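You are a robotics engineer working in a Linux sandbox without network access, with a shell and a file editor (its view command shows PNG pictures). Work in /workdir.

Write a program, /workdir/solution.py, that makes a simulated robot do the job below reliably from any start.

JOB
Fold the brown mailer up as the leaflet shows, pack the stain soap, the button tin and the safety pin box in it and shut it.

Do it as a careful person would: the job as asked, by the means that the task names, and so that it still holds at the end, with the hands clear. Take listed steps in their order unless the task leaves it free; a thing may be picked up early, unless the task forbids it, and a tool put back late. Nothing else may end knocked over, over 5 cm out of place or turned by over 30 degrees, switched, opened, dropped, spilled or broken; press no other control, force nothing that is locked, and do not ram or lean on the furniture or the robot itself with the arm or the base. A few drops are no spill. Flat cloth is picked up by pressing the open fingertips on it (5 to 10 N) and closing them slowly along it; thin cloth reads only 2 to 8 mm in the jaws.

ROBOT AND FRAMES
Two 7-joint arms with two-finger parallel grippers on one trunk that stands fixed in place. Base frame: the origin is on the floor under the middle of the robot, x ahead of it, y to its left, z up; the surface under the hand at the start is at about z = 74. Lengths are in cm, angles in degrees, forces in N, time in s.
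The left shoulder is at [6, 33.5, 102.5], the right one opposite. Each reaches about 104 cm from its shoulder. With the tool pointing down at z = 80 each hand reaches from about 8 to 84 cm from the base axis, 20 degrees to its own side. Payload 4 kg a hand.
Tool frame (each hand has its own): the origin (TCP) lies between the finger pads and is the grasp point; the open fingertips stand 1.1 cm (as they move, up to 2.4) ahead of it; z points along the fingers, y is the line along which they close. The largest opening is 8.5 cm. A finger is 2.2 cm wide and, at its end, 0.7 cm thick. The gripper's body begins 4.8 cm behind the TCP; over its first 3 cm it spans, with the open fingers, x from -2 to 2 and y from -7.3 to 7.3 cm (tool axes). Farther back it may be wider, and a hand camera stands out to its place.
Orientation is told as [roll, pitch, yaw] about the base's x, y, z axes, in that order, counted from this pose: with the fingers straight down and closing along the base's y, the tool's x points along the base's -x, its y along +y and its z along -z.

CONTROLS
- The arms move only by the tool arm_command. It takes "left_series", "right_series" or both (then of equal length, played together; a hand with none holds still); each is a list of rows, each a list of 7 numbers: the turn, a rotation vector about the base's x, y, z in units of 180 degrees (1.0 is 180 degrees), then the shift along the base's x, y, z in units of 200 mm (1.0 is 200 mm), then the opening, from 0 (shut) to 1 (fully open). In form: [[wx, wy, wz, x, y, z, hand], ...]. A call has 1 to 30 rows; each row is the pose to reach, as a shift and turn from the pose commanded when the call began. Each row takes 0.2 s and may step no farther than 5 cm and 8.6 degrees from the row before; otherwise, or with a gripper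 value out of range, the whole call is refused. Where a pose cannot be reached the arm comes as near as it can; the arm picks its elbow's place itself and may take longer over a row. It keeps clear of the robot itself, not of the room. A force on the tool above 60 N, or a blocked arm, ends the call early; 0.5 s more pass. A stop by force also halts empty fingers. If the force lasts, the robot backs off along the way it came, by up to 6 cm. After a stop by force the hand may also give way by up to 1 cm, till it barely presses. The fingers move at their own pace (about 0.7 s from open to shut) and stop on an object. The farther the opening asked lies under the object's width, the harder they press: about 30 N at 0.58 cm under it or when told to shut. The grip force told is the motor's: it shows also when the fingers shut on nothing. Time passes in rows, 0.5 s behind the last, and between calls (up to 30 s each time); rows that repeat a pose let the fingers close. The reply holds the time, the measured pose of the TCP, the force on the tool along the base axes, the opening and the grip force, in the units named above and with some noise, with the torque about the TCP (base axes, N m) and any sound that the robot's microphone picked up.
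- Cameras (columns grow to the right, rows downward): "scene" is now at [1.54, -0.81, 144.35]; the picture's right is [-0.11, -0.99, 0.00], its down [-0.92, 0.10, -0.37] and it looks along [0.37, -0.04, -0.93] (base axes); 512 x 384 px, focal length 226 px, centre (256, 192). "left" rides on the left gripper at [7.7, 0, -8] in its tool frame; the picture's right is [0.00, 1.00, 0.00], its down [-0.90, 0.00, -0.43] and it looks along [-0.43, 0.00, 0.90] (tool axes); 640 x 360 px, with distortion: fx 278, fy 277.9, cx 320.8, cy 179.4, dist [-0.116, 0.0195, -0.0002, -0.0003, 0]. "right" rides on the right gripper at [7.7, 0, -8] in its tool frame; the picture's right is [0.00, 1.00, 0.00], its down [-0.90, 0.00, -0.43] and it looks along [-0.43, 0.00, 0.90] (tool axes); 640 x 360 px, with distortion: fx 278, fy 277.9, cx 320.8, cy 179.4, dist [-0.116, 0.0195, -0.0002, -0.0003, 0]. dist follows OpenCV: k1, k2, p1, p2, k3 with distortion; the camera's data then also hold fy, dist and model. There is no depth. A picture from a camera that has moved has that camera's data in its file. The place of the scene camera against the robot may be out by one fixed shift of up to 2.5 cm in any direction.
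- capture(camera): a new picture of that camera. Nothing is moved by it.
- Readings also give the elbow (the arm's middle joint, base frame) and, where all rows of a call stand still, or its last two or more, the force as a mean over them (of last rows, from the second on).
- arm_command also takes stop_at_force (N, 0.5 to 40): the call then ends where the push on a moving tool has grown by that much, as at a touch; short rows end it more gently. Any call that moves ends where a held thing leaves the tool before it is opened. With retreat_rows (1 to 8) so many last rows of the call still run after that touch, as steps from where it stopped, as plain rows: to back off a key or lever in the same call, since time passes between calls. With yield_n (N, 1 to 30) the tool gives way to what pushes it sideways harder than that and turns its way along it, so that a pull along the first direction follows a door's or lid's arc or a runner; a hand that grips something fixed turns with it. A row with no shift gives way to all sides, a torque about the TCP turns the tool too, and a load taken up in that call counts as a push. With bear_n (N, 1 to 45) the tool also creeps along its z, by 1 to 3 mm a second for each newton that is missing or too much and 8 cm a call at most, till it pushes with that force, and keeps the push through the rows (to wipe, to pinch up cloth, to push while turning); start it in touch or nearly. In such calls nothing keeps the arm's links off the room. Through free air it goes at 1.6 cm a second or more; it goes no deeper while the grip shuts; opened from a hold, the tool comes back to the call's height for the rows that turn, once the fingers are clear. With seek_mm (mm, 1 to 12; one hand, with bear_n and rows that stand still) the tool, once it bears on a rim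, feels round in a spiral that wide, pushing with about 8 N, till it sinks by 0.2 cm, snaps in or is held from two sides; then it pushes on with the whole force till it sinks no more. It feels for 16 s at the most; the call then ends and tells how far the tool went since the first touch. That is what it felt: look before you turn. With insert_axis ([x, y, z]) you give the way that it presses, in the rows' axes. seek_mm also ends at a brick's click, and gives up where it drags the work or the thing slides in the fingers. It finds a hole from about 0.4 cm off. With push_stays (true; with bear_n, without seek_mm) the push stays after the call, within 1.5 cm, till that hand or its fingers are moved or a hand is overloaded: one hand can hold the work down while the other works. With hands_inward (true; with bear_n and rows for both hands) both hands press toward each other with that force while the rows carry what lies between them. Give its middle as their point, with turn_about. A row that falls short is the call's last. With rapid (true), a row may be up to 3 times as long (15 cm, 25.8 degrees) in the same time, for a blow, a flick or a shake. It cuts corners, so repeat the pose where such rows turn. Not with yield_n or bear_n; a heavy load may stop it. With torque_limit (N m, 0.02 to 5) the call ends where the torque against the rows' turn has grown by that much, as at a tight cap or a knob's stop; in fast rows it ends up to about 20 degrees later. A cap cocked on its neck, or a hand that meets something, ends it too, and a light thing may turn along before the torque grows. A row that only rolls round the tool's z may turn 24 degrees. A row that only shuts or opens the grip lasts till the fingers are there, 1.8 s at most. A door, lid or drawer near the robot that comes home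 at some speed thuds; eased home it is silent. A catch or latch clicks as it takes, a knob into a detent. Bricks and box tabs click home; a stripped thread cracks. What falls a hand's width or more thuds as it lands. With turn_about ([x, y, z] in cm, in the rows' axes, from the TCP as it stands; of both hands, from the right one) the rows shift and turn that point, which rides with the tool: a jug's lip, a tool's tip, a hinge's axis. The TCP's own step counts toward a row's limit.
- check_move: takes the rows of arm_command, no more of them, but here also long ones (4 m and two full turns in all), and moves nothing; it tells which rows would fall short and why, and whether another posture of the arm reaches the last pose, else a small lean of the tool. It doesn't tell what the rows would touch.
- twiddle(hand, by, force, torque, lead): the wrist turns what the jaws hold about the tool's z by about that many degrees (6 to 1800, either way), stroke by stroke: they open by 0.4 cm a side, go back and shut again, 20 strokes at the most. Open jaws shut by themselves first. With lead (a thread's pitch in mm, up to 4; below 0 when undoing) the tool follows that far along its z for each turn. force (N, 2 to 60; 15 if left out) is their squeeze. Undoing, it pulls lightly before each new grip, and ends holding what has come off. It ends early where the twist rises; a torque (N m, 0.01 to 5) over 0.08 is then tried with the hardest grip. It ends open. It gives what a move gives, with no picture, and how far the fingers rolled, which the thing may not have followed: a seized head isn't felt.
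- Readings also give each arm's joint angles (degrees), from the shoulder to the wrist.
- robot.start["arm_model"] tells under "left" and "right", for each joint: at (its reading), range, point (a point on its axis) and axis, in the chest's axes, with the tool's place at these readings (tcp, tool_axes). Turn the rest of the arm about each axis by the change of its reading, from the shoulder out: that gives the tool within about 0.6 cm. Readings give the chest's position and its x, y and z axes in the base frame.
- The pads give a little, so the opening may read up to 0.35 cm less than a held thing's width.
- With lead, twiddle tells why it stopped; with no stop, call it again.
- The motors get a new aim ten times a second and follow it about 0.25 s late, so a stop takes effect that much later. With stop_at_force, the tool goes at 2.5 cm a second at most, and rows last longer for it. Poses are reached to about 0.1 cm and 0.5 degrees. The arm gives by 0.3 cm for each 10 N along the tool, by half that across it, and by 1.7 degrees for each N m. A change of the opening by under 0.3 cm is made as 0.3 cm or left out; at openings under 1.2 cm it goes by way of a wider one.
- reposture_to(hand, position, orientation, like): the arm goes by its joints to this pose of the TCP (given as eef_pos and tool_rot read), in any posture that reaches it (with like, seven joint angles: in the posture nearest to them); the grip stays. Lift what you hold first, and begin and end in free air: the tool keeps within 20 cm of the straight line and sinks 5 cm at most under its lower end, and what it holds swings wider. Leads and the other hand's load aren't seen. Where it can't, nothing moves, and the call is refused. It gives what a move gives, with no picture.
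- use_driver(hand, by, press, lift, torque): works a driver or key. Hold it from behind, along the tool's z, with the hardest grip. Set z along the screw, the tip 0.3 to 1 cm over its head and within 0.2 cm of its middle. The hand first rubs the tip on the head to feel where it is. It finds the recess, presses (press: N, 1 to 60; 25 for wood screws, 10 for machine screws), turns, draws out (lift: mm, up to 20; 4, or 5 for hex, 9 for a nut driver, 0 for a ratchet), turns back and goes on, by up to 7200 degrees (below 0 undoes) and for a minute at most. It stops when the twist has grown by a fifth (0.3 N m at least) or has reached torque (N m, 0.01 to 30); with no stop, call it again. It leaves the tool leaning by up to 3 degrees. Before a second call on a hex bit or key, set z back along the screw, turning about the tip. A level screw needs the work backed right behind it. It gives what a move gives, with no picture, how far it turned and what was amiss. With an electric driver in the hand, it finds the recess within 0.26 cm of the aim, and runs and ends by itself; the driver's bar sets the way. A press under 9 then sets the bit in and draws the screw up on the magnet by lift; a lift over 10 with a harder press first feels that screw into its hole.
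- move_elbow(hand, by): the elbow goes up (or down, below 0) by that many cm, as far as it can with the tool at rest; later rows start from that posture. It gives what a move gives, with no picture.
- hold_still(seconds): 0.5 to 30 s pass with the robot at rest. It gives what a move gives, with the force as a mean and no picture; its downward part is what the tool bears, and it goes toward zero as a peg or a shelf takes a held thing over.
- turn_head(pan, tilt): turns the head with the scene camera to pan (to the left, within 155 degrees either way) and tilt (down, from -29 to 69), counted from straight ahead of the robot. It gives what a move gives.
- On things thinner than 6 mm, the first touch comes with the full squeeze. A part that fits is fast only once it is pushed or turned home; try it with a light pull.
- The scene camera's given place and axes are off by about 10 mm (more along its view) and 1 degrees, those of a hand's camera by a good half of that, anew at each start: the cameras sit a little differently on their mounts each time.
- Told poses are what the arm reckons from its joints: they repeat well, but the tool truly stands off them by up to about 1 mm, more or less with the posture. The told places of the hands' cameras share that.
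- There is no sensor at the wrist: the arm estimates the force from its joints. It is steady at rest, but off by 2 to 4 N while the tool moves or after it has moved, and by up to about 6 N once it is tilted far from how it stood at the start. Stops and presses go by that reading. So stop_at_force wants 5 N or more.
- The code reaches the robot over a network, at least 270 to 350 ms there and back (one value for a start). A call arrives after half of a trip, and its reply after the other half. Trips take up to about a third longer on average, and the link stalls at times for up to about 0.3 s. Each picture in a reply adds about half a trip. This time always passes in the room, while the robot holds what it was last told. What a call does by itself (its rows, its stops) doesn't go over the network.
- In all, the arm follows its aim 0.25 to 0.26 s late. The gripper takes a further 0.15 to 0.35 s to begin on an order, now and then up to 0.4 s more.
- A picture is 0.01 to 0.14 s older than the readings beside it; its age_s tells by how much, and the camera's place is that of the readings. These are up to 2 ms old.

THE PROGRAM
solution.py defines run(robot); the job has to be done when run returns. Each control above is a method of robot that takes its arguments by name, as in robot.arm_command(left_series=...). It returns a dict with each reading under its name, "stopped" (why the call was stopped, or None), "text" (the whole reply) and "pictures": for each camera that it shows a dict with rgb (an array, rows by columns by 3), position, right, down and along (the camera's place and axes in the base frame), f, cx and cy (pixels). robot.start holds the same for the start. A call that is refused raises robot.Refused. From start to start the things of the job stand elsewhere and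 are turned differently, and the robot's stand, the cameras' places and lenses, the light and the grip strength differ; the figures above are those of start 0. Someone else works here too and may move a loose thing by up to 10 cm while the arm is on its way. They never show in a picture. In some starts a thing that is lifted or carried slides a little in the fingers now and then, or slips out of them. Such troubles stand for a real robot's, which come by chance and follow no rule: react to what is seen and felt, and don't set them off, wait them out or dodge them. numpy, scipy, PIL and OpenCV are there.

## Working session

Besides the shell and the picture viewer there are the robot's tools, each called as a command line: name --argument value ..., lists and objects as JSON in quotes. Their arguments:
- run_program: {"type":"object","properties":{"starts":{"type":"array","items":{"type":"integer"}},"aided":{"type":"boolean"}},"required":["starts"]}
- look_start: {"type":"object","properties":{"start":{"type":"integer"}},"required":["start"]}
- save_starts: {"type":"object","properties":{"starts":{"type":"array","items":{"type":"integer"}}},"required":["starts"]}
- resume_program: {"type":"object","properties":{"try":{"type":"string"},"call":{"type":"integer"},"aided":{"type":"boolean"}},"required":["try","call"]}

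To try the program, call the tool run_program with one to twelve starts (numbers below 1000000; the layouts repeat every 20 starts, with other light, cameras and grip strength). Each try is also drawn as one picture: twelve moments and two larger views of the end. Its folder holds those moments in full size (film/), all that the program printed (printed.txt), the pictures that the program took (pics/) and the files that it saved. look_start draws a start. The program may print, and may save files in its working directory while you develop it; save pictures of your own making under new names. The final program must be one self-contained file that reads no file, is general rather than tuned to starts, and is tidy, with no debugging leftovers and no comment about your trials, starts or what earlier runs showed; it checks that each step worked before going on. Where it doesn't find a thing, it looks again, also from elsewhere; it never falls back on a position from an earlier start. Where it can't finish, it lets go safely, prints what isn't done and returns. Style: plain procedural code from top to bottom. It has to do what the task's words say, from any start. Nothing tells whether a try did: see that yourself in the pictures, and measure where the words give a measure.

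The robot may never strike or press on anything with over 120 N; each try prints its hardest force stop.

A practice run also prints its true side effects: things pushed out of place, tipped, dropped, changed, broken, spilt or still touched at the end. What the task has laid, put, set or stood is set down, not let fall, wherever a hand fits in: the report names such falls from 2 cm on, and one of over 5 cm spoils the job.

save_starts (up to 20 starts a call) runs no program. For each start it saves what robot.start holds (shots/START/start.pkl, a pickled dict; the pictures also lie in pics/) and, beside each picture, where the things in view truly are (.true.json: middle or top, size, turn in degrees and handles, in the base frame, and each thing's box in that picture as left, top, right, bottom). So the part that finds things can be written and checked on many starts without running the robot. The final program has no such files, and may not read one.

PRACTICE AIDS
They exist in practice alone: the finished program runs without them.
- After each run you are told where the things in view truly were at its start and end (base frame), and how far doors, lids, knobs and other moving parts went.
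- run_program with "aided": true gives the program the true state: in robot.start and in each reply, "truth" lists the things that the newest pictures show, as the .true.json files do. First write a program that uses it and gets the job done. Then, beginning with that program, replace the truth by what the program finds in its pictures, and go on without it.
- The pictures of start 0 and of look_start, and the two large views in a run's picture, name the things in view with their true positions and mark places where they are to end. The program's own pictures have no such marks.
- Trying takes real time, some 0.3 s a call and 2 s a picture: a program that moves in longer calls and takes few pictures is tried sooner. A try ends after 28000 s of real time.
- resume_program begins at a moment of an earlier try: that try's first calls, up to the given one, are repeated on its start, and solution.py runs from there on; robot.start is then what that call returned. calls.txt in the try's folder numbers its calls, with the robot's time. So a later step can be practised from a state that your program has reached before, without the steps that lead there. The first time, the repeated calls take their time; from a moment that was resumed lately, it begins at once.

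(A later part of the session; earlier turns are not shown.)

```bash
cd /workdir && ls && cat mk.sh && cat dev/lib.py
```

```text
__pycache__
dev
mk.sh
mont.py
pics
runs
shots
solution.py
start0
tab.py
tab2.py
tab3.py
v
#!/bin/sh
cat dev/lib.py "$@" > solution.py; python3 -m py_compile solution.py
import numpy as np, cv2, pickle, json
from scipy.spatial.transform import Rotation as Rot
np.set_printoptions(precision=2, suppress=True, linewidth=200)
R0 = np.diag([-1., 1., -1.])
HANDS = ('left', 'right')
S = {}
class Halt(Exception): pass
def A(*a): return np.array(a, float)
def unit(v): v = np.asarray(v, float); return v / np.linalg.norm(v)
def rot_of(rpy): return Rot.from_euler('xyz', rpy, degrees=True).as_matrix() @ R0
def rpy_of(R): return Rot.from_matrix(R @ R0).as_euler('xyz', degrees=True)
def turn(axis, deg): return Rot.from_rotvec(unit(axis) * np.radians(deg)).as_matrix()
def frame(z, x):
    z = unit(z); x = unit(np.asarray(x, float) - z * np.dot(x, z)); return np.column_stack([x, np.cross(z, x), z])
def measured(h):
    r = S['last']; return np.array(r[h + '_eef_pos'], float), rot_of(r[h + '_tool_rot'])
def begin(robot):
    S['robot'] = robot; S['last'] = robot.start; S['n'] = 0
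    for h in HANDS:
        p, R = measured(h); S[h] = [p, R, min(1, robot.start[h + '_gripper_width'] / 8.5)]
    S['truth'] = {}
    note(robot.start)
def note(r):
    if h_ok(r): S['last'] = r
    for t in r.get('truth') or []: S['truth'][t['name'].replace('brown mailer ', '')] = t
    return r
def h_ok(r): return 'left_eef_pos' in r
def split(R, h):
    z = -R[:, 2]; ax = np.cross([0, 0, 1], z); n = np.linalg.norm(ax)
    tilt = ax / n * np.arctan2(n, z[2]) if n > 1e-9 else np.zeros(3)
    Y = Rot.from_rotvec(-tilt).as_matrix() @ R @ R0; yaw = np.degrees(np.arctan2(Y[1, 0], Y[0, 0]))
    low = -75 if h == 'left' else -285
    return np.r_[np.degrees(tilt[:2]), (yaw - low) % 360 + low]
def join(q): return Rot.from_rotvec([q[0], q[1], 0], degrees=True).as_matrix() @ turn([0, 0, 1], q[2]) @ R0
def steps(a, b, speed, spin, h):
    d = np.linalg.norm(b[0] - a[0]); q = split(b[1], h) - split(a[1], h); w = np.linalg.norm(q[:2]) + abs(q[2]) if np.linalg.norm(q[:2]) > 5 else np.linalg.norm(q) * 1.02
    return max(1, int(np.ceil(max(d / speed, w / spin) - 1e-6)))
def between(a, b, t, h):
    return [a[0] + (b[0] - a[0]) * t, join(split(a[1], h) * (1 - t) + split(b[1], h) * t), b[2]]
def move(left=None, right=None, speed=4., spin=8., **kw):
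    """left/right: list of (p,R,open) waypoints (None keeps)."""
    ways = {h: w for h, w in (('left', left), ('right', right)) if w}
    cur = {h: list(S[h]) for h in ways}; rows = {h: [] for h in ways}
    for i in range(max(len(w) for w in ways.values())):
        nxt = {}
        for h, w in ways.items():
            g = w[min(i, len(w) - 1)]; g = list(g) + [None] * (3 - len(g))
            nxt[h] = [c if x is None else x for x, c in zip(g, cur[h])]
        n = max(steps(cur[h], nxt[h], speed, spin, h) for h in ways)
        for h in ways: rows[h] += [between(cur[h], nxt[h], (k + 1) / n, h) for k in range(n)]
        cur = nxt
    n = len(next(iter(rows.values()))); i = 0
    while i < n:
        args = {}
        for h in ways:
            args[h + '_series'] = [[float(x) for x in (*(Rot.from_matrix(R @ S[h][1].T).as_rotvec() / np.pi), *((p - S[h][0]) / 20), np.clip(o, 0, 1))] for p, R, o in rows[h][i:i + 30]]
        r = note(S['robot'].arm_command(**args, **kw))
        for h in ways: S[h] = rows[h][i:i + 30][-1]
        if r['stopped'] or 'bear_n' in kw:
            for h in ways: S[h] = [*measured(h), S[h][2]]
        if r['stopped'] and 'left the tool' in r['stopped'] and not S.get('carry'):
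            k = i + int(r['stopped'].split('row ')[1].split()[0]) - 1
            return move(**{h: rows[h][k:] for h in ways}, speed=4.9, spin=8.5, **kw)
        if r['stopped']:
            if 'as much as was asked' not in r['stopped']: print('STOP', r['stopped']); raise Halt()
            break
        i += 30
    for h in ways:
        e = np.linalg.norm(measured(h)[0] - S[h][0]); w = np.degrees(Rot.from_matrix(measured(h)[1] @ S[h][1].T).magnitude())
        if e > 1.3 or w > 3: print('SHORT', h, round(e, 1), round(w, 1), r[h + '_joint angles'], [l for l in r['text'].split('\n') if not l.startswith(('left_', 'right_', 'time', 'chest', 'head', 'left j', 'right j'))])
    return r
def shot(cam, name=None):
    r = note(S['robot'].capture(camera=cam)); p = r['pictures'][cam]
    if name: pickle.dump(p, open(name + '.pkl', 'wb')); cv2.imwrite(name + '.png', p['rgb'][..., ::-1])
    return p
CAM_P = A(7.7, 0, -8); CAM_R = np.column_stack([A(0, 1, 0), unit([-.903, 0, -.43]), unit([-.43, 0, .903])])
def cam_pose(eye, target, down):
    z = unit(np.array(target, float) - eye); y = unit(np.array(down, float) - z * np.dot(down, z)); C = np.column_stack([np.cross(y, z), y, z])
    R = C @ CAM_R.T
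    return np.array(eye, float) - R @ CAM_P, R
def show(tag=''):
    r = S['last']
    print(tag, 't', r['time_s'], *[f"| {h[0]} {r[h+'_eef_pos']} {r[h+'_tool_rot']} F{r[h+'_wrist_force']} w{r[h+'_gripper_width']} err{np.linalg.norm(measured(h)[0]-S[h][0]):.2f}" for h in HANDS])
def run(robot):
    begin(robot)
    try: main(robot)
    except Halt: pass
```

```bash
cd /workdir && cat dev/lib2.py && cat dev/st.py
```

```text
TIP = 2.37
def set_box():
    t = S['truth']['brown mailer']; S['c'] = A(t['centre'][0], t['centre'][1], 74.0); S['B'] = turn([0, 0, 1], t['yaw'] + 90)
def W(u, v, z): return S['c'] + S['B'] @ A(u, v, z)
def ori(roll=0, pitch=0, yaw=0, spin=0): return S['B'] @ rot_of([roll, pitch, yaw]) @ turn([0, 0, 1], -spin)
def lean(tu=0, tv=0, yaw=0): return S['B'] @ join([-tv, tu, yaw])
def reach(o): return float(np.interp(o, [0, .2, .35, .5, .65, .8, 1], [2.37, 2.36, 2.29, 2.15, 1.95, 1.68, 1.1]))
def at(u, v, z, R, o=0, off=(0, 0, 0)):
    return [W(u, v, z) - R @ (A(0, 0, reach(o)) + A(*off)), R, o]
def sd(a): return np.sin(np.radians(a))
def cd(a): return np.cos(np.radians(a))
def go(h, way, **kw): return move(**{h: way}, **kw)
def hold(h, u, v, R, o, push=.9):
    go(h, [at(u, v, 1.6, R, o)])
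    go(h, [at(u, v, -.6, R, o)], speed=.25, stop_at_force=6)
    go(h, [[S[h][0] - A(0, 0, push), R, o]] * 2)
def rise(h, dz): go(h, [[S[h][0] + A(0, 0, dz), None, None]])
def draw(h, d): go(h, [[S[h][0] - S[h][1][:, 2] * d, None, None]])
def tip(h):
    p, R = measured(h); return S['B'].T @ (p + R[:, 2] * reach(S[h][2]) - S['c'])
def force(h): return S['B'].T @ np.array(S['last'][h + '_wrist_force'])
SH = {'front wall': 'F', 'back wall': 'B', 'lid': 'LID', 'tuck flap': 'T'}
for a_ in ('left', 'right'):
    for b_, c_ in (('front ear', 'fe'), ('back ear', 'be'), ('outer wall', 'o'), ('wall top', 't'), ('inner wall', 'i'), ('lid wing', 'w')): SH[a_ + ' ' + b_] = a_[0].upper() + c_
def ang(tag, *cams):
    if S.get('quiet'): return
    S['truth'] = {}
    for c in cams: shot(c)
    T = S['truth']; s = ' '.join(f"{SH[k]}={T[k]['now']:.0f}" for k in SH if k in T and abs(T[k]['now']) >= .5)
    m = T.get('brown mailer')
    if m: s += f" box{S['B'].T @ (A(*m['centre']) - S['c'])} y{m['yaw']} tilt{m['tilt']}"
    if S.get('q'): s += ' q' + str(np.round(S['last']['left_joint angles']).astype(int)) + str(np.round(S['last']['right_joint angles']).astype(int))
    print(f"{tag}: {s} | L{tip('left')} F{force('left').round(0)} R{tip('right')} F{force('right').round(0)}")
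def chain(lengths, angles, side=0):
    p = A(0, .15); t = 0
    for l, a in zip(lengths, angles): t += a; p = p + l * A(cd(t), sd(t))
    return p + side * A(sd(t), -cd(t))
def aim(a, x): return S['B'] @ frame(-np.array(a, float), x)
def touch(P, n, R, o=0):
    d = R.T @ S['B'] @ -unit(n)
    return at(*P, R, o, A(1.05 * np.clip(d[0] * 8, -1, 1), (.65 + o * 4.25) * np.clip(d[1] * 8, -1, 1), 0))
def tilted(az, tilt, cam=1):
    """wrist leans toward azimuth az (0=+u, 90=+v); tips level; cam=1: camera on the side of the lean, -1: opposite"""
    d = A(cd(az), sd(az), 0)
    return aim(d * sd(tilt) + A(0, 0, cd(tilt)), cam * d)
def tips(u, v, z, R, o):
    d = R.T @ A(0, 0, -1)
    return at(u, v, z, R, o, A(1.05 * np.clip(d[0] * 8, -1, 1), 0, 0))
def press(h, u, v, R, o, depth=1.0):
    go(h, [tips(u, v, 1.3, R, o)]); go(h, [tips(u, v, .3 - depth, R, o)], speed=.5)
def sym(P): return P+[(u,-v) for u,v in P[::-1]]
WING=[(12.1,8.2),(12.9,10.2),(14.0,11.8),(15.3,13.0),(16.7,13.6),(20.4,13.6),(22.3,8.2)]
EAR=[(5.95,8.95),(5.95,14.2),(10.2,14.2),(11.5,11.7),(11.7,8.95)]
PAN={'base':(None,None,None,sym([(-5.65,9.3),(5.65,9.3)])),
'F':('base',(-5.65,0),(0,1,0),sym([(-11.9,8.9),(-5.65,8.9)])),
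'B':('base',(5.65,0),(0,-1,0),sym([(5.65,8.9),(11.95,8.9)])),
'L':('B',(11.95,0),(0,-1,0),sym([(11.95,8.2),(22.9,8.2)])),
'T':('L',(22.9,0),(0,-1,0),sym([(22.9,7.75),(26.6,7.75),(28,7.15),(28.6,5.75)]))}
for n,s in (('L',1),('R',-1)):
    m=lambda P,k=1:[(k*u,s*v) for u,v in P]
    PAN[n+'fe']=('F',(0,s*8.95),(s,0,0),m(EAR,-1)); PAN[n+'be']=('B',(0,s*8.95),(s,0,0),m(EAR))
    PAN[n+'w']=('L',(0,s*8.2),(s,0,0),m(WING))
    PAN[n+'o']=('base',(0,s*9.3),(s,0,0),m([(-5.85,9.3),(-5.85,15.65),(5.85,15.65),(5.85,9.3)]))
    PAN[n+'t']=(n+'o',(0,s*15.65),(s,0,0),m([(-5.45,15.65),(-5.45,16.3),(5.45,16.3),(5.45,15.65)]))
    PAN[n+'i']=(n+'t',(0,s*16.3),(s,0,0),m([(-5.4,16.3),(-5.2,22.45),(-4,22.45),(-4,22.8),(-2,22.8),(-2,22.45),(2,22.45),(2,22.8),(4,22.8),(4,22.45),(5.2,22.45),(5.4,16.3)]))
def frames(ang):
    F={}
    for n,(par,piv,ax,P) in PAN.items():
        if par is None: F[n]=(np.eye(3),np.zeros(3)); continue
        R=turn(ax,ang.get(n,0)); p=A(*piv,.15); Rp,tp=F[par]; F[n]=(Rp@R,Rp@(p-R@p)+tp)
    return F
def spot(name, angles, u, v, gap=0):
    """place and outward normal of the underside point (u, v) of a panel"""
    R, t = frames(angles)[name]
    return R @ A(u, v, -gap) + t, R @ A(0, 0, -1)
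def heard(r): return [l for l in r['text'].split('\n') if not l.startswith(('left', 'right', 'time', 'chest', 'head'))]
def st(tag, h, r): ang(f'{tag} w{r[h + "_gripper_width"]} f{r[h + "_gripper_force"]} {heard(r)}', 'scene', h)
def front_wall():
    RL = lean(28, 0, 180); RR = lean(-20, 0, 0)
    move(left=[at(1, 0, 14, RL, .8)], right=[at(-12, -15, 18, RR), at(-18, -2.5, 12, RR), at(-18, -2.5, 1, RR)])
    hold('left', 1, 0, RL, .8, .4)
    go('left', [[S['left'][0] - S['B'] @ A(2.5, 0, 0), None, None], [S['left'][0] - S['B'] @ A(2.5, 0, .5), None, None]], speed=.5); ang('hold', 'right')
    set_box()
    def path(t):
        r, d = (6.25, 1.5) if t < 70 else (4.8, 0)
        return at(-5.65 - r * cd(t) - .15 * sd(t), -2.5, .15 + r * sd(t) - .15 * cd(t), RR, 0, (-1.05, 0, -d))
    go('right', [at(-15, -2.5, -1.5, RR)] + [path(t) for t in range(-5, 146, 5)] + [path(145)])
    go('right', [path(t) for t in range(140, 59, -10)] + [at(-11, -2.5, 10, RR)]); ang('front', 'right')
    move(left=[at(3, 3, 14, RL, .8), at(12, 8, 20, lean(0, 0, 180), 0)], right=[at(-8, -15, 16, lean(0, -20, -60), .6)])
def lid_lift():
    RR = lean(0, -30, -90); RL = lean(0, 0, 0)
    move(left=[at(20, 0, 15, RL), at(30.6,-4,8,RL),at(30.6,-4,1,RL)],right=[at(0,-4,12,RR,.6), at(6.5,-4,6,RR,.6),at(6.5,-4,2,RR,.6)]); go('right',[at(6.5,-4,-.4,RR,.6)],speed=.5)
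    go('left', [at(30.6, -4, -.1, RL)]+[at(29.3, -4, -.15, RL)]*3, speed=.4); ang('touch')
    def path(s):
        p = chain([10.95, 5.65], A(1, .3) * s, .15); k = p - A(0, .15); p = p - unit(k) * .35
        return at(11.95+1.05 + p[0], -4, p[1] - .15, RL)
    go('left', [path(s) for s in np.arange(1, 26.1, 1.5)]); ang('up', 'right')
    go('left', [path(s) for s in np.arange(26,5,-3)]+[at(31,-4,1.5,RL)]); ang('released', 'right')
def back_wall():
    RR = lean(-28, 0, 0); V = 0
    go('right', [at(-1, -10, 10, lean(0, -30, -60), .6), at(.5, 0, 10, RR, .6), at(.5, 0, 2.5, RR, .6)])
    go('right', [at(.5, 0, -.3, RR, .6)], speed=.5)
    RL = lean(0, 0, 0)
    go('left', [at(31, V, -.1, RL), at(29.5, V, -.1, RL)], speed=.5); ang('under', 'right')
    def edge(b):
        l = np.interp(b, [0, 15, 36, 64], [0, 3, 15, 5]); R = lean(l, 0, 0)
        a = A(b, np.interp(b, [0, 12, 36, 64], [9, 19, 28, 60]), 2 + .05 * b); th = a.sum()
        back = np.interp(th + l, [80, 100], [2.2, 0])
        p = chain([6.3, 10.95, 5.65 - (2.2 - back)], a, .1)
        return at(5.65 + p[0], V, p[1], R, 0, (1.15, 0, -back))
    for b0 in range(0, 64, 16):
        go('left', [edge(b) for b in np.arange(b0, b0 + 16.1, 2)]); ang(f'b{b0+16}', 'right')
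    go('left', [edge(b) for b in range(60, 35, -4)] + [at(21, V, 17, RL), at(24, V, 20, RL)]); ang('rel', 'left', 'right')
    R1 = lean(5, 0, 180)
    go('left', [at(24, V, 20, R1), at(23.5, V, 5, R1)] + [at(u, V, z, lean(l, 0, 180)) for u, z, l in ((20, 4.5, 18), (17, 4, 25), (13.5, 3, 32))]); ang('in', 'right')
    def face(b):
        p = chain([5.2], [b], .15)
        return at(5.65 + p[0], V, p[1], lean(np.interp(b, [60, 140], [37, 20]), 0, 180), 0, (-1.05, 0, 0))
    for a, b in ((30, 60), (60, 90), (90, 120), (120, 145)):
        go('left', [face(t) for t in np.linspace(a, b, 6)]); ang(f'{b}', 'right')
    go('left', [face(b) for b in range(140, 55, -10)]+[at(14, V, 4, lean(32, 0, 180))]); ang('rel', 'right')
def lid_push():
    RR = aim([.5, -.75, .43], [-.8, 0, .6]); RL = lean(-8, 0, 0)
    go('right', [at(.5, 0, 10, lean(-28, 0, 0), .6), at(0, -18, 14, lean(0, -30, 0)), at(15, -22, 12, RR), at(18, -16, 6, RR)])
    go('left', [at(20, 0, 26, lean(0, 0, 0), .6), at(-2.5, -3, 24, RL, .6)]); press('left', -2.5, -3, RL, .6)
    def lid(B, gap=0): return touch(*spot('L', dict(B=B, L=30), 15.95, -6.8, gap), RR)
    go('right', [lid(25, 1.5)] + [lid(t) for t in range(25, 101, 5)]); ang('lid', 'scene')
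    go('right', [lid(t) for t in range(95, 34, -10)] + [at(15, -18, 9, RR), at(3, -24, 14, lean(0, -30, 0))]); ang('rel', 'scene')
def wall_push():
    RR = lean(-28, 0, 0); R1 = lean(5, 0, 180)
    go('left', [at(-2.5, -3, 27, lean(0, 0, 0), 0), at(24, 0, 27, R1), at(24, 0, 5, R1)])
    go('right', [at(-4, -15, 14, RR, .6), at(-1.5, 0, 12, RR, .6)]); press('right', -1.5, 0, RR, .6)
    def face(b): return touch(*spot('B', dict(B=b), 10.75, 0), lean(np.interp(b, [60, 140], [37, 25]), 0, 180))
    go('left', [at(u, 0, z, lean(l, 0, 180)) for u, z, l in ((20, 4.5, 18), (17, 4, 25), (13.5, 3, 32))]); ang('in', 'scene')
    go('left', [face(t) for t in range(40, 147, 5)] + [face(147)] * 2); ang('over', 'scene')
    go('left', [face(b) for b in range(140, 55, -10)] + [at(17, 0, 4, lean(25, 0, 180)), at(24, 0, 5, R1), at(24, 0, 27, R1)]); ang('rel', 'scene')
def ears(s):
    h = 'left' if s > 0 else 'right'; n = 'L' if s > 0 else 'R'
    for k, nm in ((-1, n + 'fe'), (1, n + 'be')):
        R = lean(-5 * k, 45 * s, 125 * s)
        def pt(E, gap=0): return touch(*spot(nm, {'B': 73, 'F': 73, nm: E}, k * 7.8, s * 12.7, gap), R)
        go(h, [at(k * 10.5, s * 20, 10, R), at(k * 10.5, s * 18, 3, R), pt(0, 3)] + [pt(E) for E in range(0, 147, 7)] + [pt(147)]); ang(nm, 'scene')
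        go(h, [pt(E) for E in range(140, 59, -20)] + [at(k * 3, s * 17, 4, R), at(k * 3, s * 20, 10, R)]); ang('rel', 'scene')
def side_angles(s, O, rho):
    n = 'L' if s > 0 else 'R'
    return {n + 'o': O, n + 't': rho / 2, n + 'i': rho / 2}
def side_lift(s, top=1.0):
    h = 'left' if s > 0 else 'right'; n = 'L' if s > 0 else 'R'; R = lean(0, 0, 90 * s)
    go(h, [at(0, s * 24.5, 12, R), at(0, s * 24.5, 1, R)])
    go(h, [at(0, s * 24.5, -.1, R)] + [at(0, s * 23.2, -.15, R)] * 3, speed=.4); ang('touch', 'scene')
    def path(t):
        P = spot(n + 'i', side_angles(s, 14 * t, 60 * t), 0, s * 22.45, -.1)[0]
        P = P - unit(P - A(0, s * 9.3, .15)) * .3
        return at(0, P[1] + s * 1.05, P[2] - .25, R)
    for a, b in ((0, .33), (.33, .66), (.66, top)):
        go(h, [path(t) for t in np.linspace(a, b, 6)]); ang(f'lift {b}', 'scene')
    go(h, [path(t) for t in np.linspace(top, .4, 4)] + [at(0, s * 25, 3, R), at(0, s * 26, 8, R)]); ang('rel', 'scene')
def cap(s, yaw, U=0, tu=0):
    h = 'left' if s > 0 else 'right'; n = 'L' if s > 0 else 'R'
    def inner(P, l, w, side):
        R = S['B'] @ turn([0, 1, 0], tu) @ join([-s * l, 0, yaw]); y = R[:, 1] * np.sign(R[:, 1] @ S['B'] @ A(0, s, 0)); o = w / 8.5
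        p, _, _ = at(*P, R, o); return [p + y * (w / 2 + side), R, o]
    def one(O, rho, d, l, w, side): return inner(spot(n + 'i', side_angles(s, O, rho), U, s * (16.3 + d))[0], l, w, side)
    def two(O, rho, d, r):
        a = side_angles(s, O, rho); I = spot(n + 'i', a, U, s * (16.3 + d))[0]; Q = spot(n + 'o', a, U, s * (9.3 + r))[0]; k = Q - I
        return inner(I, np.degrees(np.arctan2(-k[2], s * k[1])), np.linalg.norm(k), 0)
    go(h, [inner(A(U, s * 25, 8), 48, 0, .65), inner(A(U, s * 23, 1.4), 48, 0, .65), inner(A(U, s * 20.3, 1.4), 48, 0, .65)]); ang('under', 'scene')
    go(h, [inner(A(U, s * 18.9, 3.8), 48, 0, .65), one(22, 46, 3.5, 48, 0, .65), one(35, 60, 3.7, 45, 2, .65)], speed=1); ang('35 60', 'scene')
    go(h, [one(50, 80, 4, 35, 5, .65), one(50, 80, 4, 35, 5, .65)], speed=1); ang('50 80', 'scene')
    go(h, [one(58, 90, 4.1, 32, 6.5, .3), one(65, 100, 4.3, 30, 7, 0)], speed=1); ang('65 100', 'scene')
    for k in ((75, 108, 4.5, 3.4), (86, 115, 4.5, 3), (90, 140, 4.5, 2.2), (90, 165, 4.5, 2), (90, 180, 4.5, 2)):
        g = two(*k); r = go(h, [g, g, g], speed=1); ang(f'{k} w{r[h + "_gripper_width"]} f{r[h + "_gripper_force"]}', 'scene')
        if 'sound' in r['text'] or 'click' in r['text']: print(r['text'][-300:])
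    r = go(h, [[None, None, 0]] * 4); ang(f'shut w{r[h + "_gripper_width"]} f{r[h + "_gripper_force"]}', 'scene'); print(r['text'][-300:])
    go(h, [[None, None, .3]] * 3); draw(h, 10); ang('open', 'scene')
def ear_press(s, yaw, top=92):
    h = 'left' if s > 0 else 'right'; R = lean(0, 0, yaw)
    def pt(a, dz=0):
        u = 5.65 + 5.2 * cd(a) - 3.9 * sd(a); z = .15 + 5.2 * sd(a) + 3.9 * cd(a)
        return at(0, s * 9.8, z + dz, R, 2 * (u - .65) / 8.5)
    go(h, [pt(66, 8), pt(66, 1), pt(66, 1)]); go(h, [pt(66, -.25)] * 2, speed=.3); ang('touch', 'scene', h)
    for a in (72, 78, 84, 90, 95): r = go(h, [pt(a, -.3)] * 4)
    ang('stop', 'scene', h)
    r = go(h, [pt(top, -.3)] * 5); ang(f'eased {r[h + "_gripper_width"]}', 'scene', h)
def roll(s, yaw, U=0, tu=0):
    h = 'left' if s > 0 else 'right'; n = 'L' if s > 0 else 'R'
    def inner(P, l, w, side):
        R = S['B'] @ turn([0, 1, 0], tu) @ join([-s * l, 0, yaw]); y = R[:, 1] * np.sign(R[:, 1] @ S['B'] @ A(0, s, 0)); o = w / 8.5
        p, _, _ = at(*P, R, o); return [p + y * (w / 2 + side), R, o]
    def one(O, rho, d, l, w, side): return inner(spot(n + 'i', side_angles(s, O, rho), U, s * (16.3 + d))[0], l, w, side)
    def two(O, rho, d, r):
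        a = side_angles(s, O, rho); I = spot(n + 'i', a, U, s * (16.3 + d))[0]; Q = spot(n + 'o', a, U, s * (9.3 + r))[0]; k = Q - I
        return inner(I, np.degrees(np.arctan2(-k[2], s * k[1])), np.linalg.norm(k), 0)
    g = one(57, 85, 4.1, 32, 7.5, .3)
    go(h, [[g[0] - g[1][:, 2] * 8, g[1], g[2]], g]); ang('on', 'scene', h)
    go(h, [one(65, 100, 4.3, 30, 7, 0)], speed=1); ang('65 100', 'scene', h)
    for k in ((75, 108, 4.5, 3.4), (86, 115, 4.5, 3), (90, 140, 4.5, 2.2), (90, 165, 4.5, 2), (90, 180, 4.5, 2)):
        g = two(*k); r = go(h, [g, g, g], speed=1); ang(f'{k} w{r[h + "_gripper_width"]} f{r[h + "_gripper_force"]}', 'scene', h)
        if 'sound' in r['text'] or 'click' in r['text']: print([l for l in r['text'].split('\n') if 'click' in l or 'sound' in l])
    r = go(h, [[None, None, 0]] * 4); ang(f'shut w{r[h + "_gripper_width"]} f{r[h + "_gripper_force"]}', 'scene', h); print([l for l in r['text'].split('\n') if 'click' in l or 'sound' in l])
    go(h, [[None, None, .3]] * 3); ang('open', 'scene', h); draw(h, 10); ang('out', 'scene', h)
def side_tools(s, yaw, U=0):
    h = 'left' if s > 0 else 'right'; n = 'L' if s > 0 else 'R'; side = 'left ' if s > 0 else 'right '
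    def inner(P, l, w, side):
        R = S['B'] @ join([-s * l, 0, yaw]); y = R[:, 1] * np.sign(R[:, 1] @ S['B'] @ A(0, s, 0)); o = w / 8.5
        p, _, _ = at(*P, R, o); return [p + y * (w / 2 + side), R, o]
    def one(O, rho, d, l, w, side): return inner(spot(n + 'i', side_angles(s, O, rho), U, s * (16.3 + d))[0], l, w, side)
    def two(O, rho, d, r):
        a = side_angles(s, O, rho); I = spot(n + 'i', a, U, s * (16.3 + d))[0]; Q = spot(n + 'o', a, U, s * (9.3 + r))[0]; k = Q - I
        return inner(I, np.degrees(np.arctan2(-k[2], s * k[1])), np.linalg.norm(k), 0)
    def st(tag, r):
        S['truth'] = {}; shot('scene'); shot(h); T = S['truth']
        print(tag, r[h + '_gripper_width'], r[h + '_gripper_force'], heard(r), [T[k]['now'] if k in T else None for k in [side + k for k in ('outer wall', 'wall top', 'inner wall', 'front ear', 'back ear')] + ['front wall', 'back wall']], tip(h), force(h).round(0))
    return inner, one, two, st
def ear_pt(s, yaw, a, dz=0):
    u = 5.65 + 5.2 * cd(a) - 3.9 * sd(a); z = .15 + 5.2 * sd(a) + 3.9 * cd(a)
    return at(0, s * 9.8, z + dz, lean(0, 0, yaw), 2 * (u - .65) / 8.5)
def side_raise(s, yaw):
    h = 'left' if s > 0 else 'right'; n = 'L' if s > 0 else 'R'; R = lean(0, 0, yaw); inner, one, two, st = side_tools(s, yaw)
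    def cfg(O, rho): return {n + 'o': O, n + 't': rho - 9 if rho > 18 else rho / 2, n + 'i': 9 if rho > 18 else rho / 2}
    go(h, [at(0, s * 24.5, 12, R), at(0, s * 24.5, 1, R)])
    st('touch', go(h, [at(0, s * 24.5, -.1, R)] + [at(0, s * 23.2, -.15, R)] * 3, speed=.4))
    def edge(t):
        P = spot(n + 'i', cfg(8 * t, 78 * t), 0, s * 22.45, -.1)[0]
        P = P - unit(P - A(0, s * 9.3, .15)) * .3
        return at(0, P[1] + s * 1.05, P[2] - .25, R)
    def face(O, rho, d=4.5): P = spot(n + 'i', cfg(O, rho), 0, s * (16.3 + d))[0]; return at(0, P[1] + s * 1.05, P[2], R)
    st('half', go(h, [edge(t) for t in np.linspace(0, .5, 9)]))
    st('up', go(h, [edge(t) for t in np.linspace(.5, 1, 9)]))
    st('slid', go(h, [face(0, 88)], speed=.7))
    for a, b in (((0, 88), (25, 90)), ((25, 90), (50, 93)), ((50, 93), (72, 95))):
        st(b, go(h, [face(*k) for k in np.linspace(a, b, 6)]))
    st('rel', go(h, [face(*k) for k in np.linspace((72, 95), (25, 40), 8)] + [at(0, s * 20, 14, R)]))
def side_up(s):
    h = 'left' if s > 0 else 'right'; n = 'L' if s > 0 else 'R'; R = lean(0, 0, 90 * s); inner, one, two, st = side_tools(s, 0)
    def cfg(O, rho): return {n + 'o': O, n + 't': rho - min(15, rho / 2), n + 'i': min(15, rho / 2)}
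    go(h, [at(0, s * 24.7, 14, R), at(0, s * 24.7, 1, R)])
    go(h, [at(0, s * 24.7, -.25, R)] * 3, speed=.4); z0 = tip(h)[2]
    for v in (23.15, 22.85, 22.55):
        go(h, [at(0, s * 24.7 if v > 23 else s * (v + .3), z0 - .04, R)] + [at(0, s * v, z0 - .04, R)] * 3, speed=.4); e = s * tip(h)[1]
        if e - v > .25: break
    print('edge', z0, e)
    def polar(p, d): return at(0, s * (e - 13.15 + (13.15 - d) * cd(p)), z0 - .04 + (13.15 - d) * sd(p), R)
    go(h, [polar(0, .3)] * 2 + [polar(p, .3) for p in range(1, 12)] + [polar(11, .3), polar(9, .15), polar(6, 0), polar(3, -.5), polar(2, -1), polar(0, -1)])
    K = [(0, .28), (10, .3), (19, .42), (28, .72)]
    st('one', go(h, [polar(0, -.3)] + [polar(0, .28)] * 3 + [polar(*k) for a, b in zip(K, K[1:]) for k in np.linspace(a, b, 9)[1:]]))
    st('down', go(h, [polar(20, .3), polar(10, 0), at(0, s * 24.3, 1.5, R), at(0, s * 24.3, .15, R)], speed=1))
    def edge(O, rho):
        P = spot(n + 'i', cfg(O, rho), 0, s * 22.45, -.1)[0]
        P = P - unit(P - A(0, s * 9.3, .15)) * .3
        return at(0, P[1] + s * 1.05, max(.15, P[2] - .9), R)
    K = [(0, 8), (10, 20), (15, 32), (12, 55), (6, 88)]
    st('two', go(h, [edge(0, 8)] * 2 + [edge(*k) for a, b in zip(K, K[1:]) for k in np.linspace(a, b, 6)[1:]]))
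    R2 = lean(0, 48 * s, 90 * s)
    st('rel', go(h, [edge(2, 70), edge(0, 50), at(0, s * 23.5, 4, R), at(0, s * 23, 3, R2)]))
    def face(O, rho, d): return touch(*spot(n + 'i', cfg(O, rho), 0, s * (16.3 + d)), R2)
    low = lambda v: tips(0, s * v, .15, R2, 0)
    go(h, [low(21), low(18)], speed=1.5)
    K = [(3, 42, 2.2), (25, 50, 2), (55, 55, 2), (84, 60, 2)]
    st('up', go(h, [face(*k) for a, b in zip(K, K[1:]) for k in np.linspace(a, b, 7)[1:]]))
    st('rel', go(h, [face(70, 55, 2), face(55, 48, 2), face(35, 40, 2), at(0, s * 22, 10, R2), at(0, s * 22, 18, R)]))
def ear_hold(s, yaw):
    h = 'left' if s > 0 else 'right'; R = lean(0, 0, yaw)
    def pt(a, dz):
        u = 5.65 + 5.2 * cd(a) - 3.9 * sd(a); z = .15 + 5.2 * sd(a) + 3.9 * cd(a)
        return at(0, s * np.interp(a, [66, 80], [9.8, 9.1]), z + dz, R, 2 * (u - .65) / 8.5)
    go(h, [pt(66, 10), pt(66, 1), pt(66, 1)]); go(h, [pt(66, -.25)] * 2, speed=.3); ang('touch', 'scene', h)
    for a in (72, 78, 84, 90, 95): r = go(h, [pt(a, -.3)] * 4)
    ang('stop', 'scene', h)
    r = go(h, [pt(89.5, -.3)] * 5); ang(f'eased {r[h + "_gripper_width"]}', 'scene', h)
def roll2(s, yaw, tu, U):
    h = 'left' if s > 0 else 'right'; n = 'L' if s > 0 else 'R'; st = side_tools(s, 0)[3]
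    def inner(P, l, w, side):
        R = S['B'] @ turn([1, 0, 0], -s * l) @ join([0, tu, yaw]); y = R[:, 1] * np.sign(R[:, 1] @ S['B'] @ A(0, s, 0)); o = w / 8.5
        p, _, _ = at(*P, R, o); return [p + y * (w / 2 + side), R, o]
    def one(O, rho, d, l, w, side): return inner(spot(n + 'i', side_angles(s, O, rho), U, s * (16.3 + d))[0], l, w, side)
    def two(O, rho, d, r):
        a = side_angles(s, O, rho); I = spot(n + 'i', a, U, s * (16.3 + d))[0]; Q = spot(n + 'o', a, U, s * (9.3 + r))[0]; k = Q - I
        return inner(I, np.degrees(np.arctan2(-k[2], s * k[1])), np.linalg.norm(k), 0)
    st('by', go(h, [inner(A(U, s * 20, 17), 45, 7, .65), inner(A(U, s * 18, 9), 45, 7, .65)]))
    go(h, [one(45, 55, 3.8, 45, 7, .65), one(52, 75, 4, 38, 7, .65)], speed=1)
    st('65', go(h, [one(58, 90, 4.1, 32, 7, .3), one(65, 100, 4.3, 30, 7, 0)], speed=1))
    for k in ((75, 108, 4.5, 3.4), (86, 115, 4.5, 3), (90, 128, 4.5, 2.5), (90, 140, 4.5, 2.2), (90, 160, 4.5, 2)):
        g = two(*k); r = go(h, [g, g, g], speed=1)
        if k[1] == 140: st(k, r)
        if force(h)[2] > 14: raise Halt()
    def g(z, w, l=0): return at(U, s * (9.45 - max(w, .9) / 2), z, S['B'] @ turn([1, 0, 0], -s * l) @ join([0, tu, yaw]), w / 8.5)
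    go(h, [g(1.1, 3.2)] * 4)
    for w, z in ((2.4, 1.1), (1.6, 1.25), (.85, 1.4)): go(h, [g(z, w)] * 4)
    r = go(h, [g(1.4, 0)] * 5); st('shut', r)
    for k in range(3):
        if r[h + '_gripper_width'] < 1.05: break
        r = go(h, [g(1.4, 0, 6), g(1.4, 0, -6), g(1.4, 0, 6), g(1.4, 0), g(1.4, 0)]); st('wiggle', r)
    st('open', go(h, [g(1.4, 3)] * 5))
    return g, st
def front_hold(s):
    h = 'left' if s > 0 else 'right'; R = lean(0, 8 * s, 270 * s)
    go(h, [at(-5.75, s * 4, 12, R, .3), at(-5.75, s * 4, 3.2, R, .3)]); return go(h, [at(-5.75, s * 4, 3.2, R, 0)] * 5)
def front_free(s):
    h = 'left' if s > 0 else 'right'
    go(h, [[None, None, .3]] * 4); draw(h, 9)
def tuck_pose(T, L, o, out=0):
    R, t = frames(dict(B=89, L=L, T=T))['T']
    return at(*(R @ A(26.5, -5.6 - out, .15) + t), aim([0, -1, 0], R @ A(1, 0, 0)), o)
def tuck_fold():
    go('right', [at(0, -22, 22, lean(0, -45, -90), .4), tuck_pose(-1, -4, .4, 10), tuck_pose(-1, -4, .4)]); ang('on', 'scene', 'right')
    st('pinch', 'right', go('right', [tuck_pose(-1, -4, 0)] * 5))
    for a, b in ((0, 40), (40, 90), (90, 120), (120, 142)):
        st(b, 'right', go('right', [tuck_pose(T, -4, 0) for T in np.linspace(a, b, 8)] + [tuck_pose(b, -4, 0)]))
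    go('right', [tuck_pose(T, -4, 0) for T in np.linspace(142, 72, 10)])
    go('right', [tuck_pose(72, -4, .25)] * 4 + [tuck_pose(72, -4, .25, 12)]); ang('off', 'scene', 'right')
def wing(s):
    h = 'left' if s > 0 else 'right'; nm = 'Lw' if s > 0 else 'Rw'; R = lean(-5, 48 * s, 125 * s)
    def pt(E, gap=0): return touch(*spot(nm, {'B': 89, 'L': np.interp(E, [0, 25, 90, 147], [-4, 8, -3, -12]), nm: E}, 15.25, s * 11.6, gap), R)
    go(h, [at(9.5, s * 21, 17, R), at(9.5, s * 17, 11, R), pt(0, 2)])
    for a, b in ((0, 28), (28, 70), (70, 147)):
        go(h, [pt(E) for E in np.arange(a, b + 1, 7)] + [pt(b)]); ang(f'{nm} {b}', 'scene', h)
    go(h, [pt(E) for E in range(140, 59, -20)] + [at(2, s * 17, 11, R), at(2, s * 21, 17, R)]); ang('rel', 'scene', h)
```

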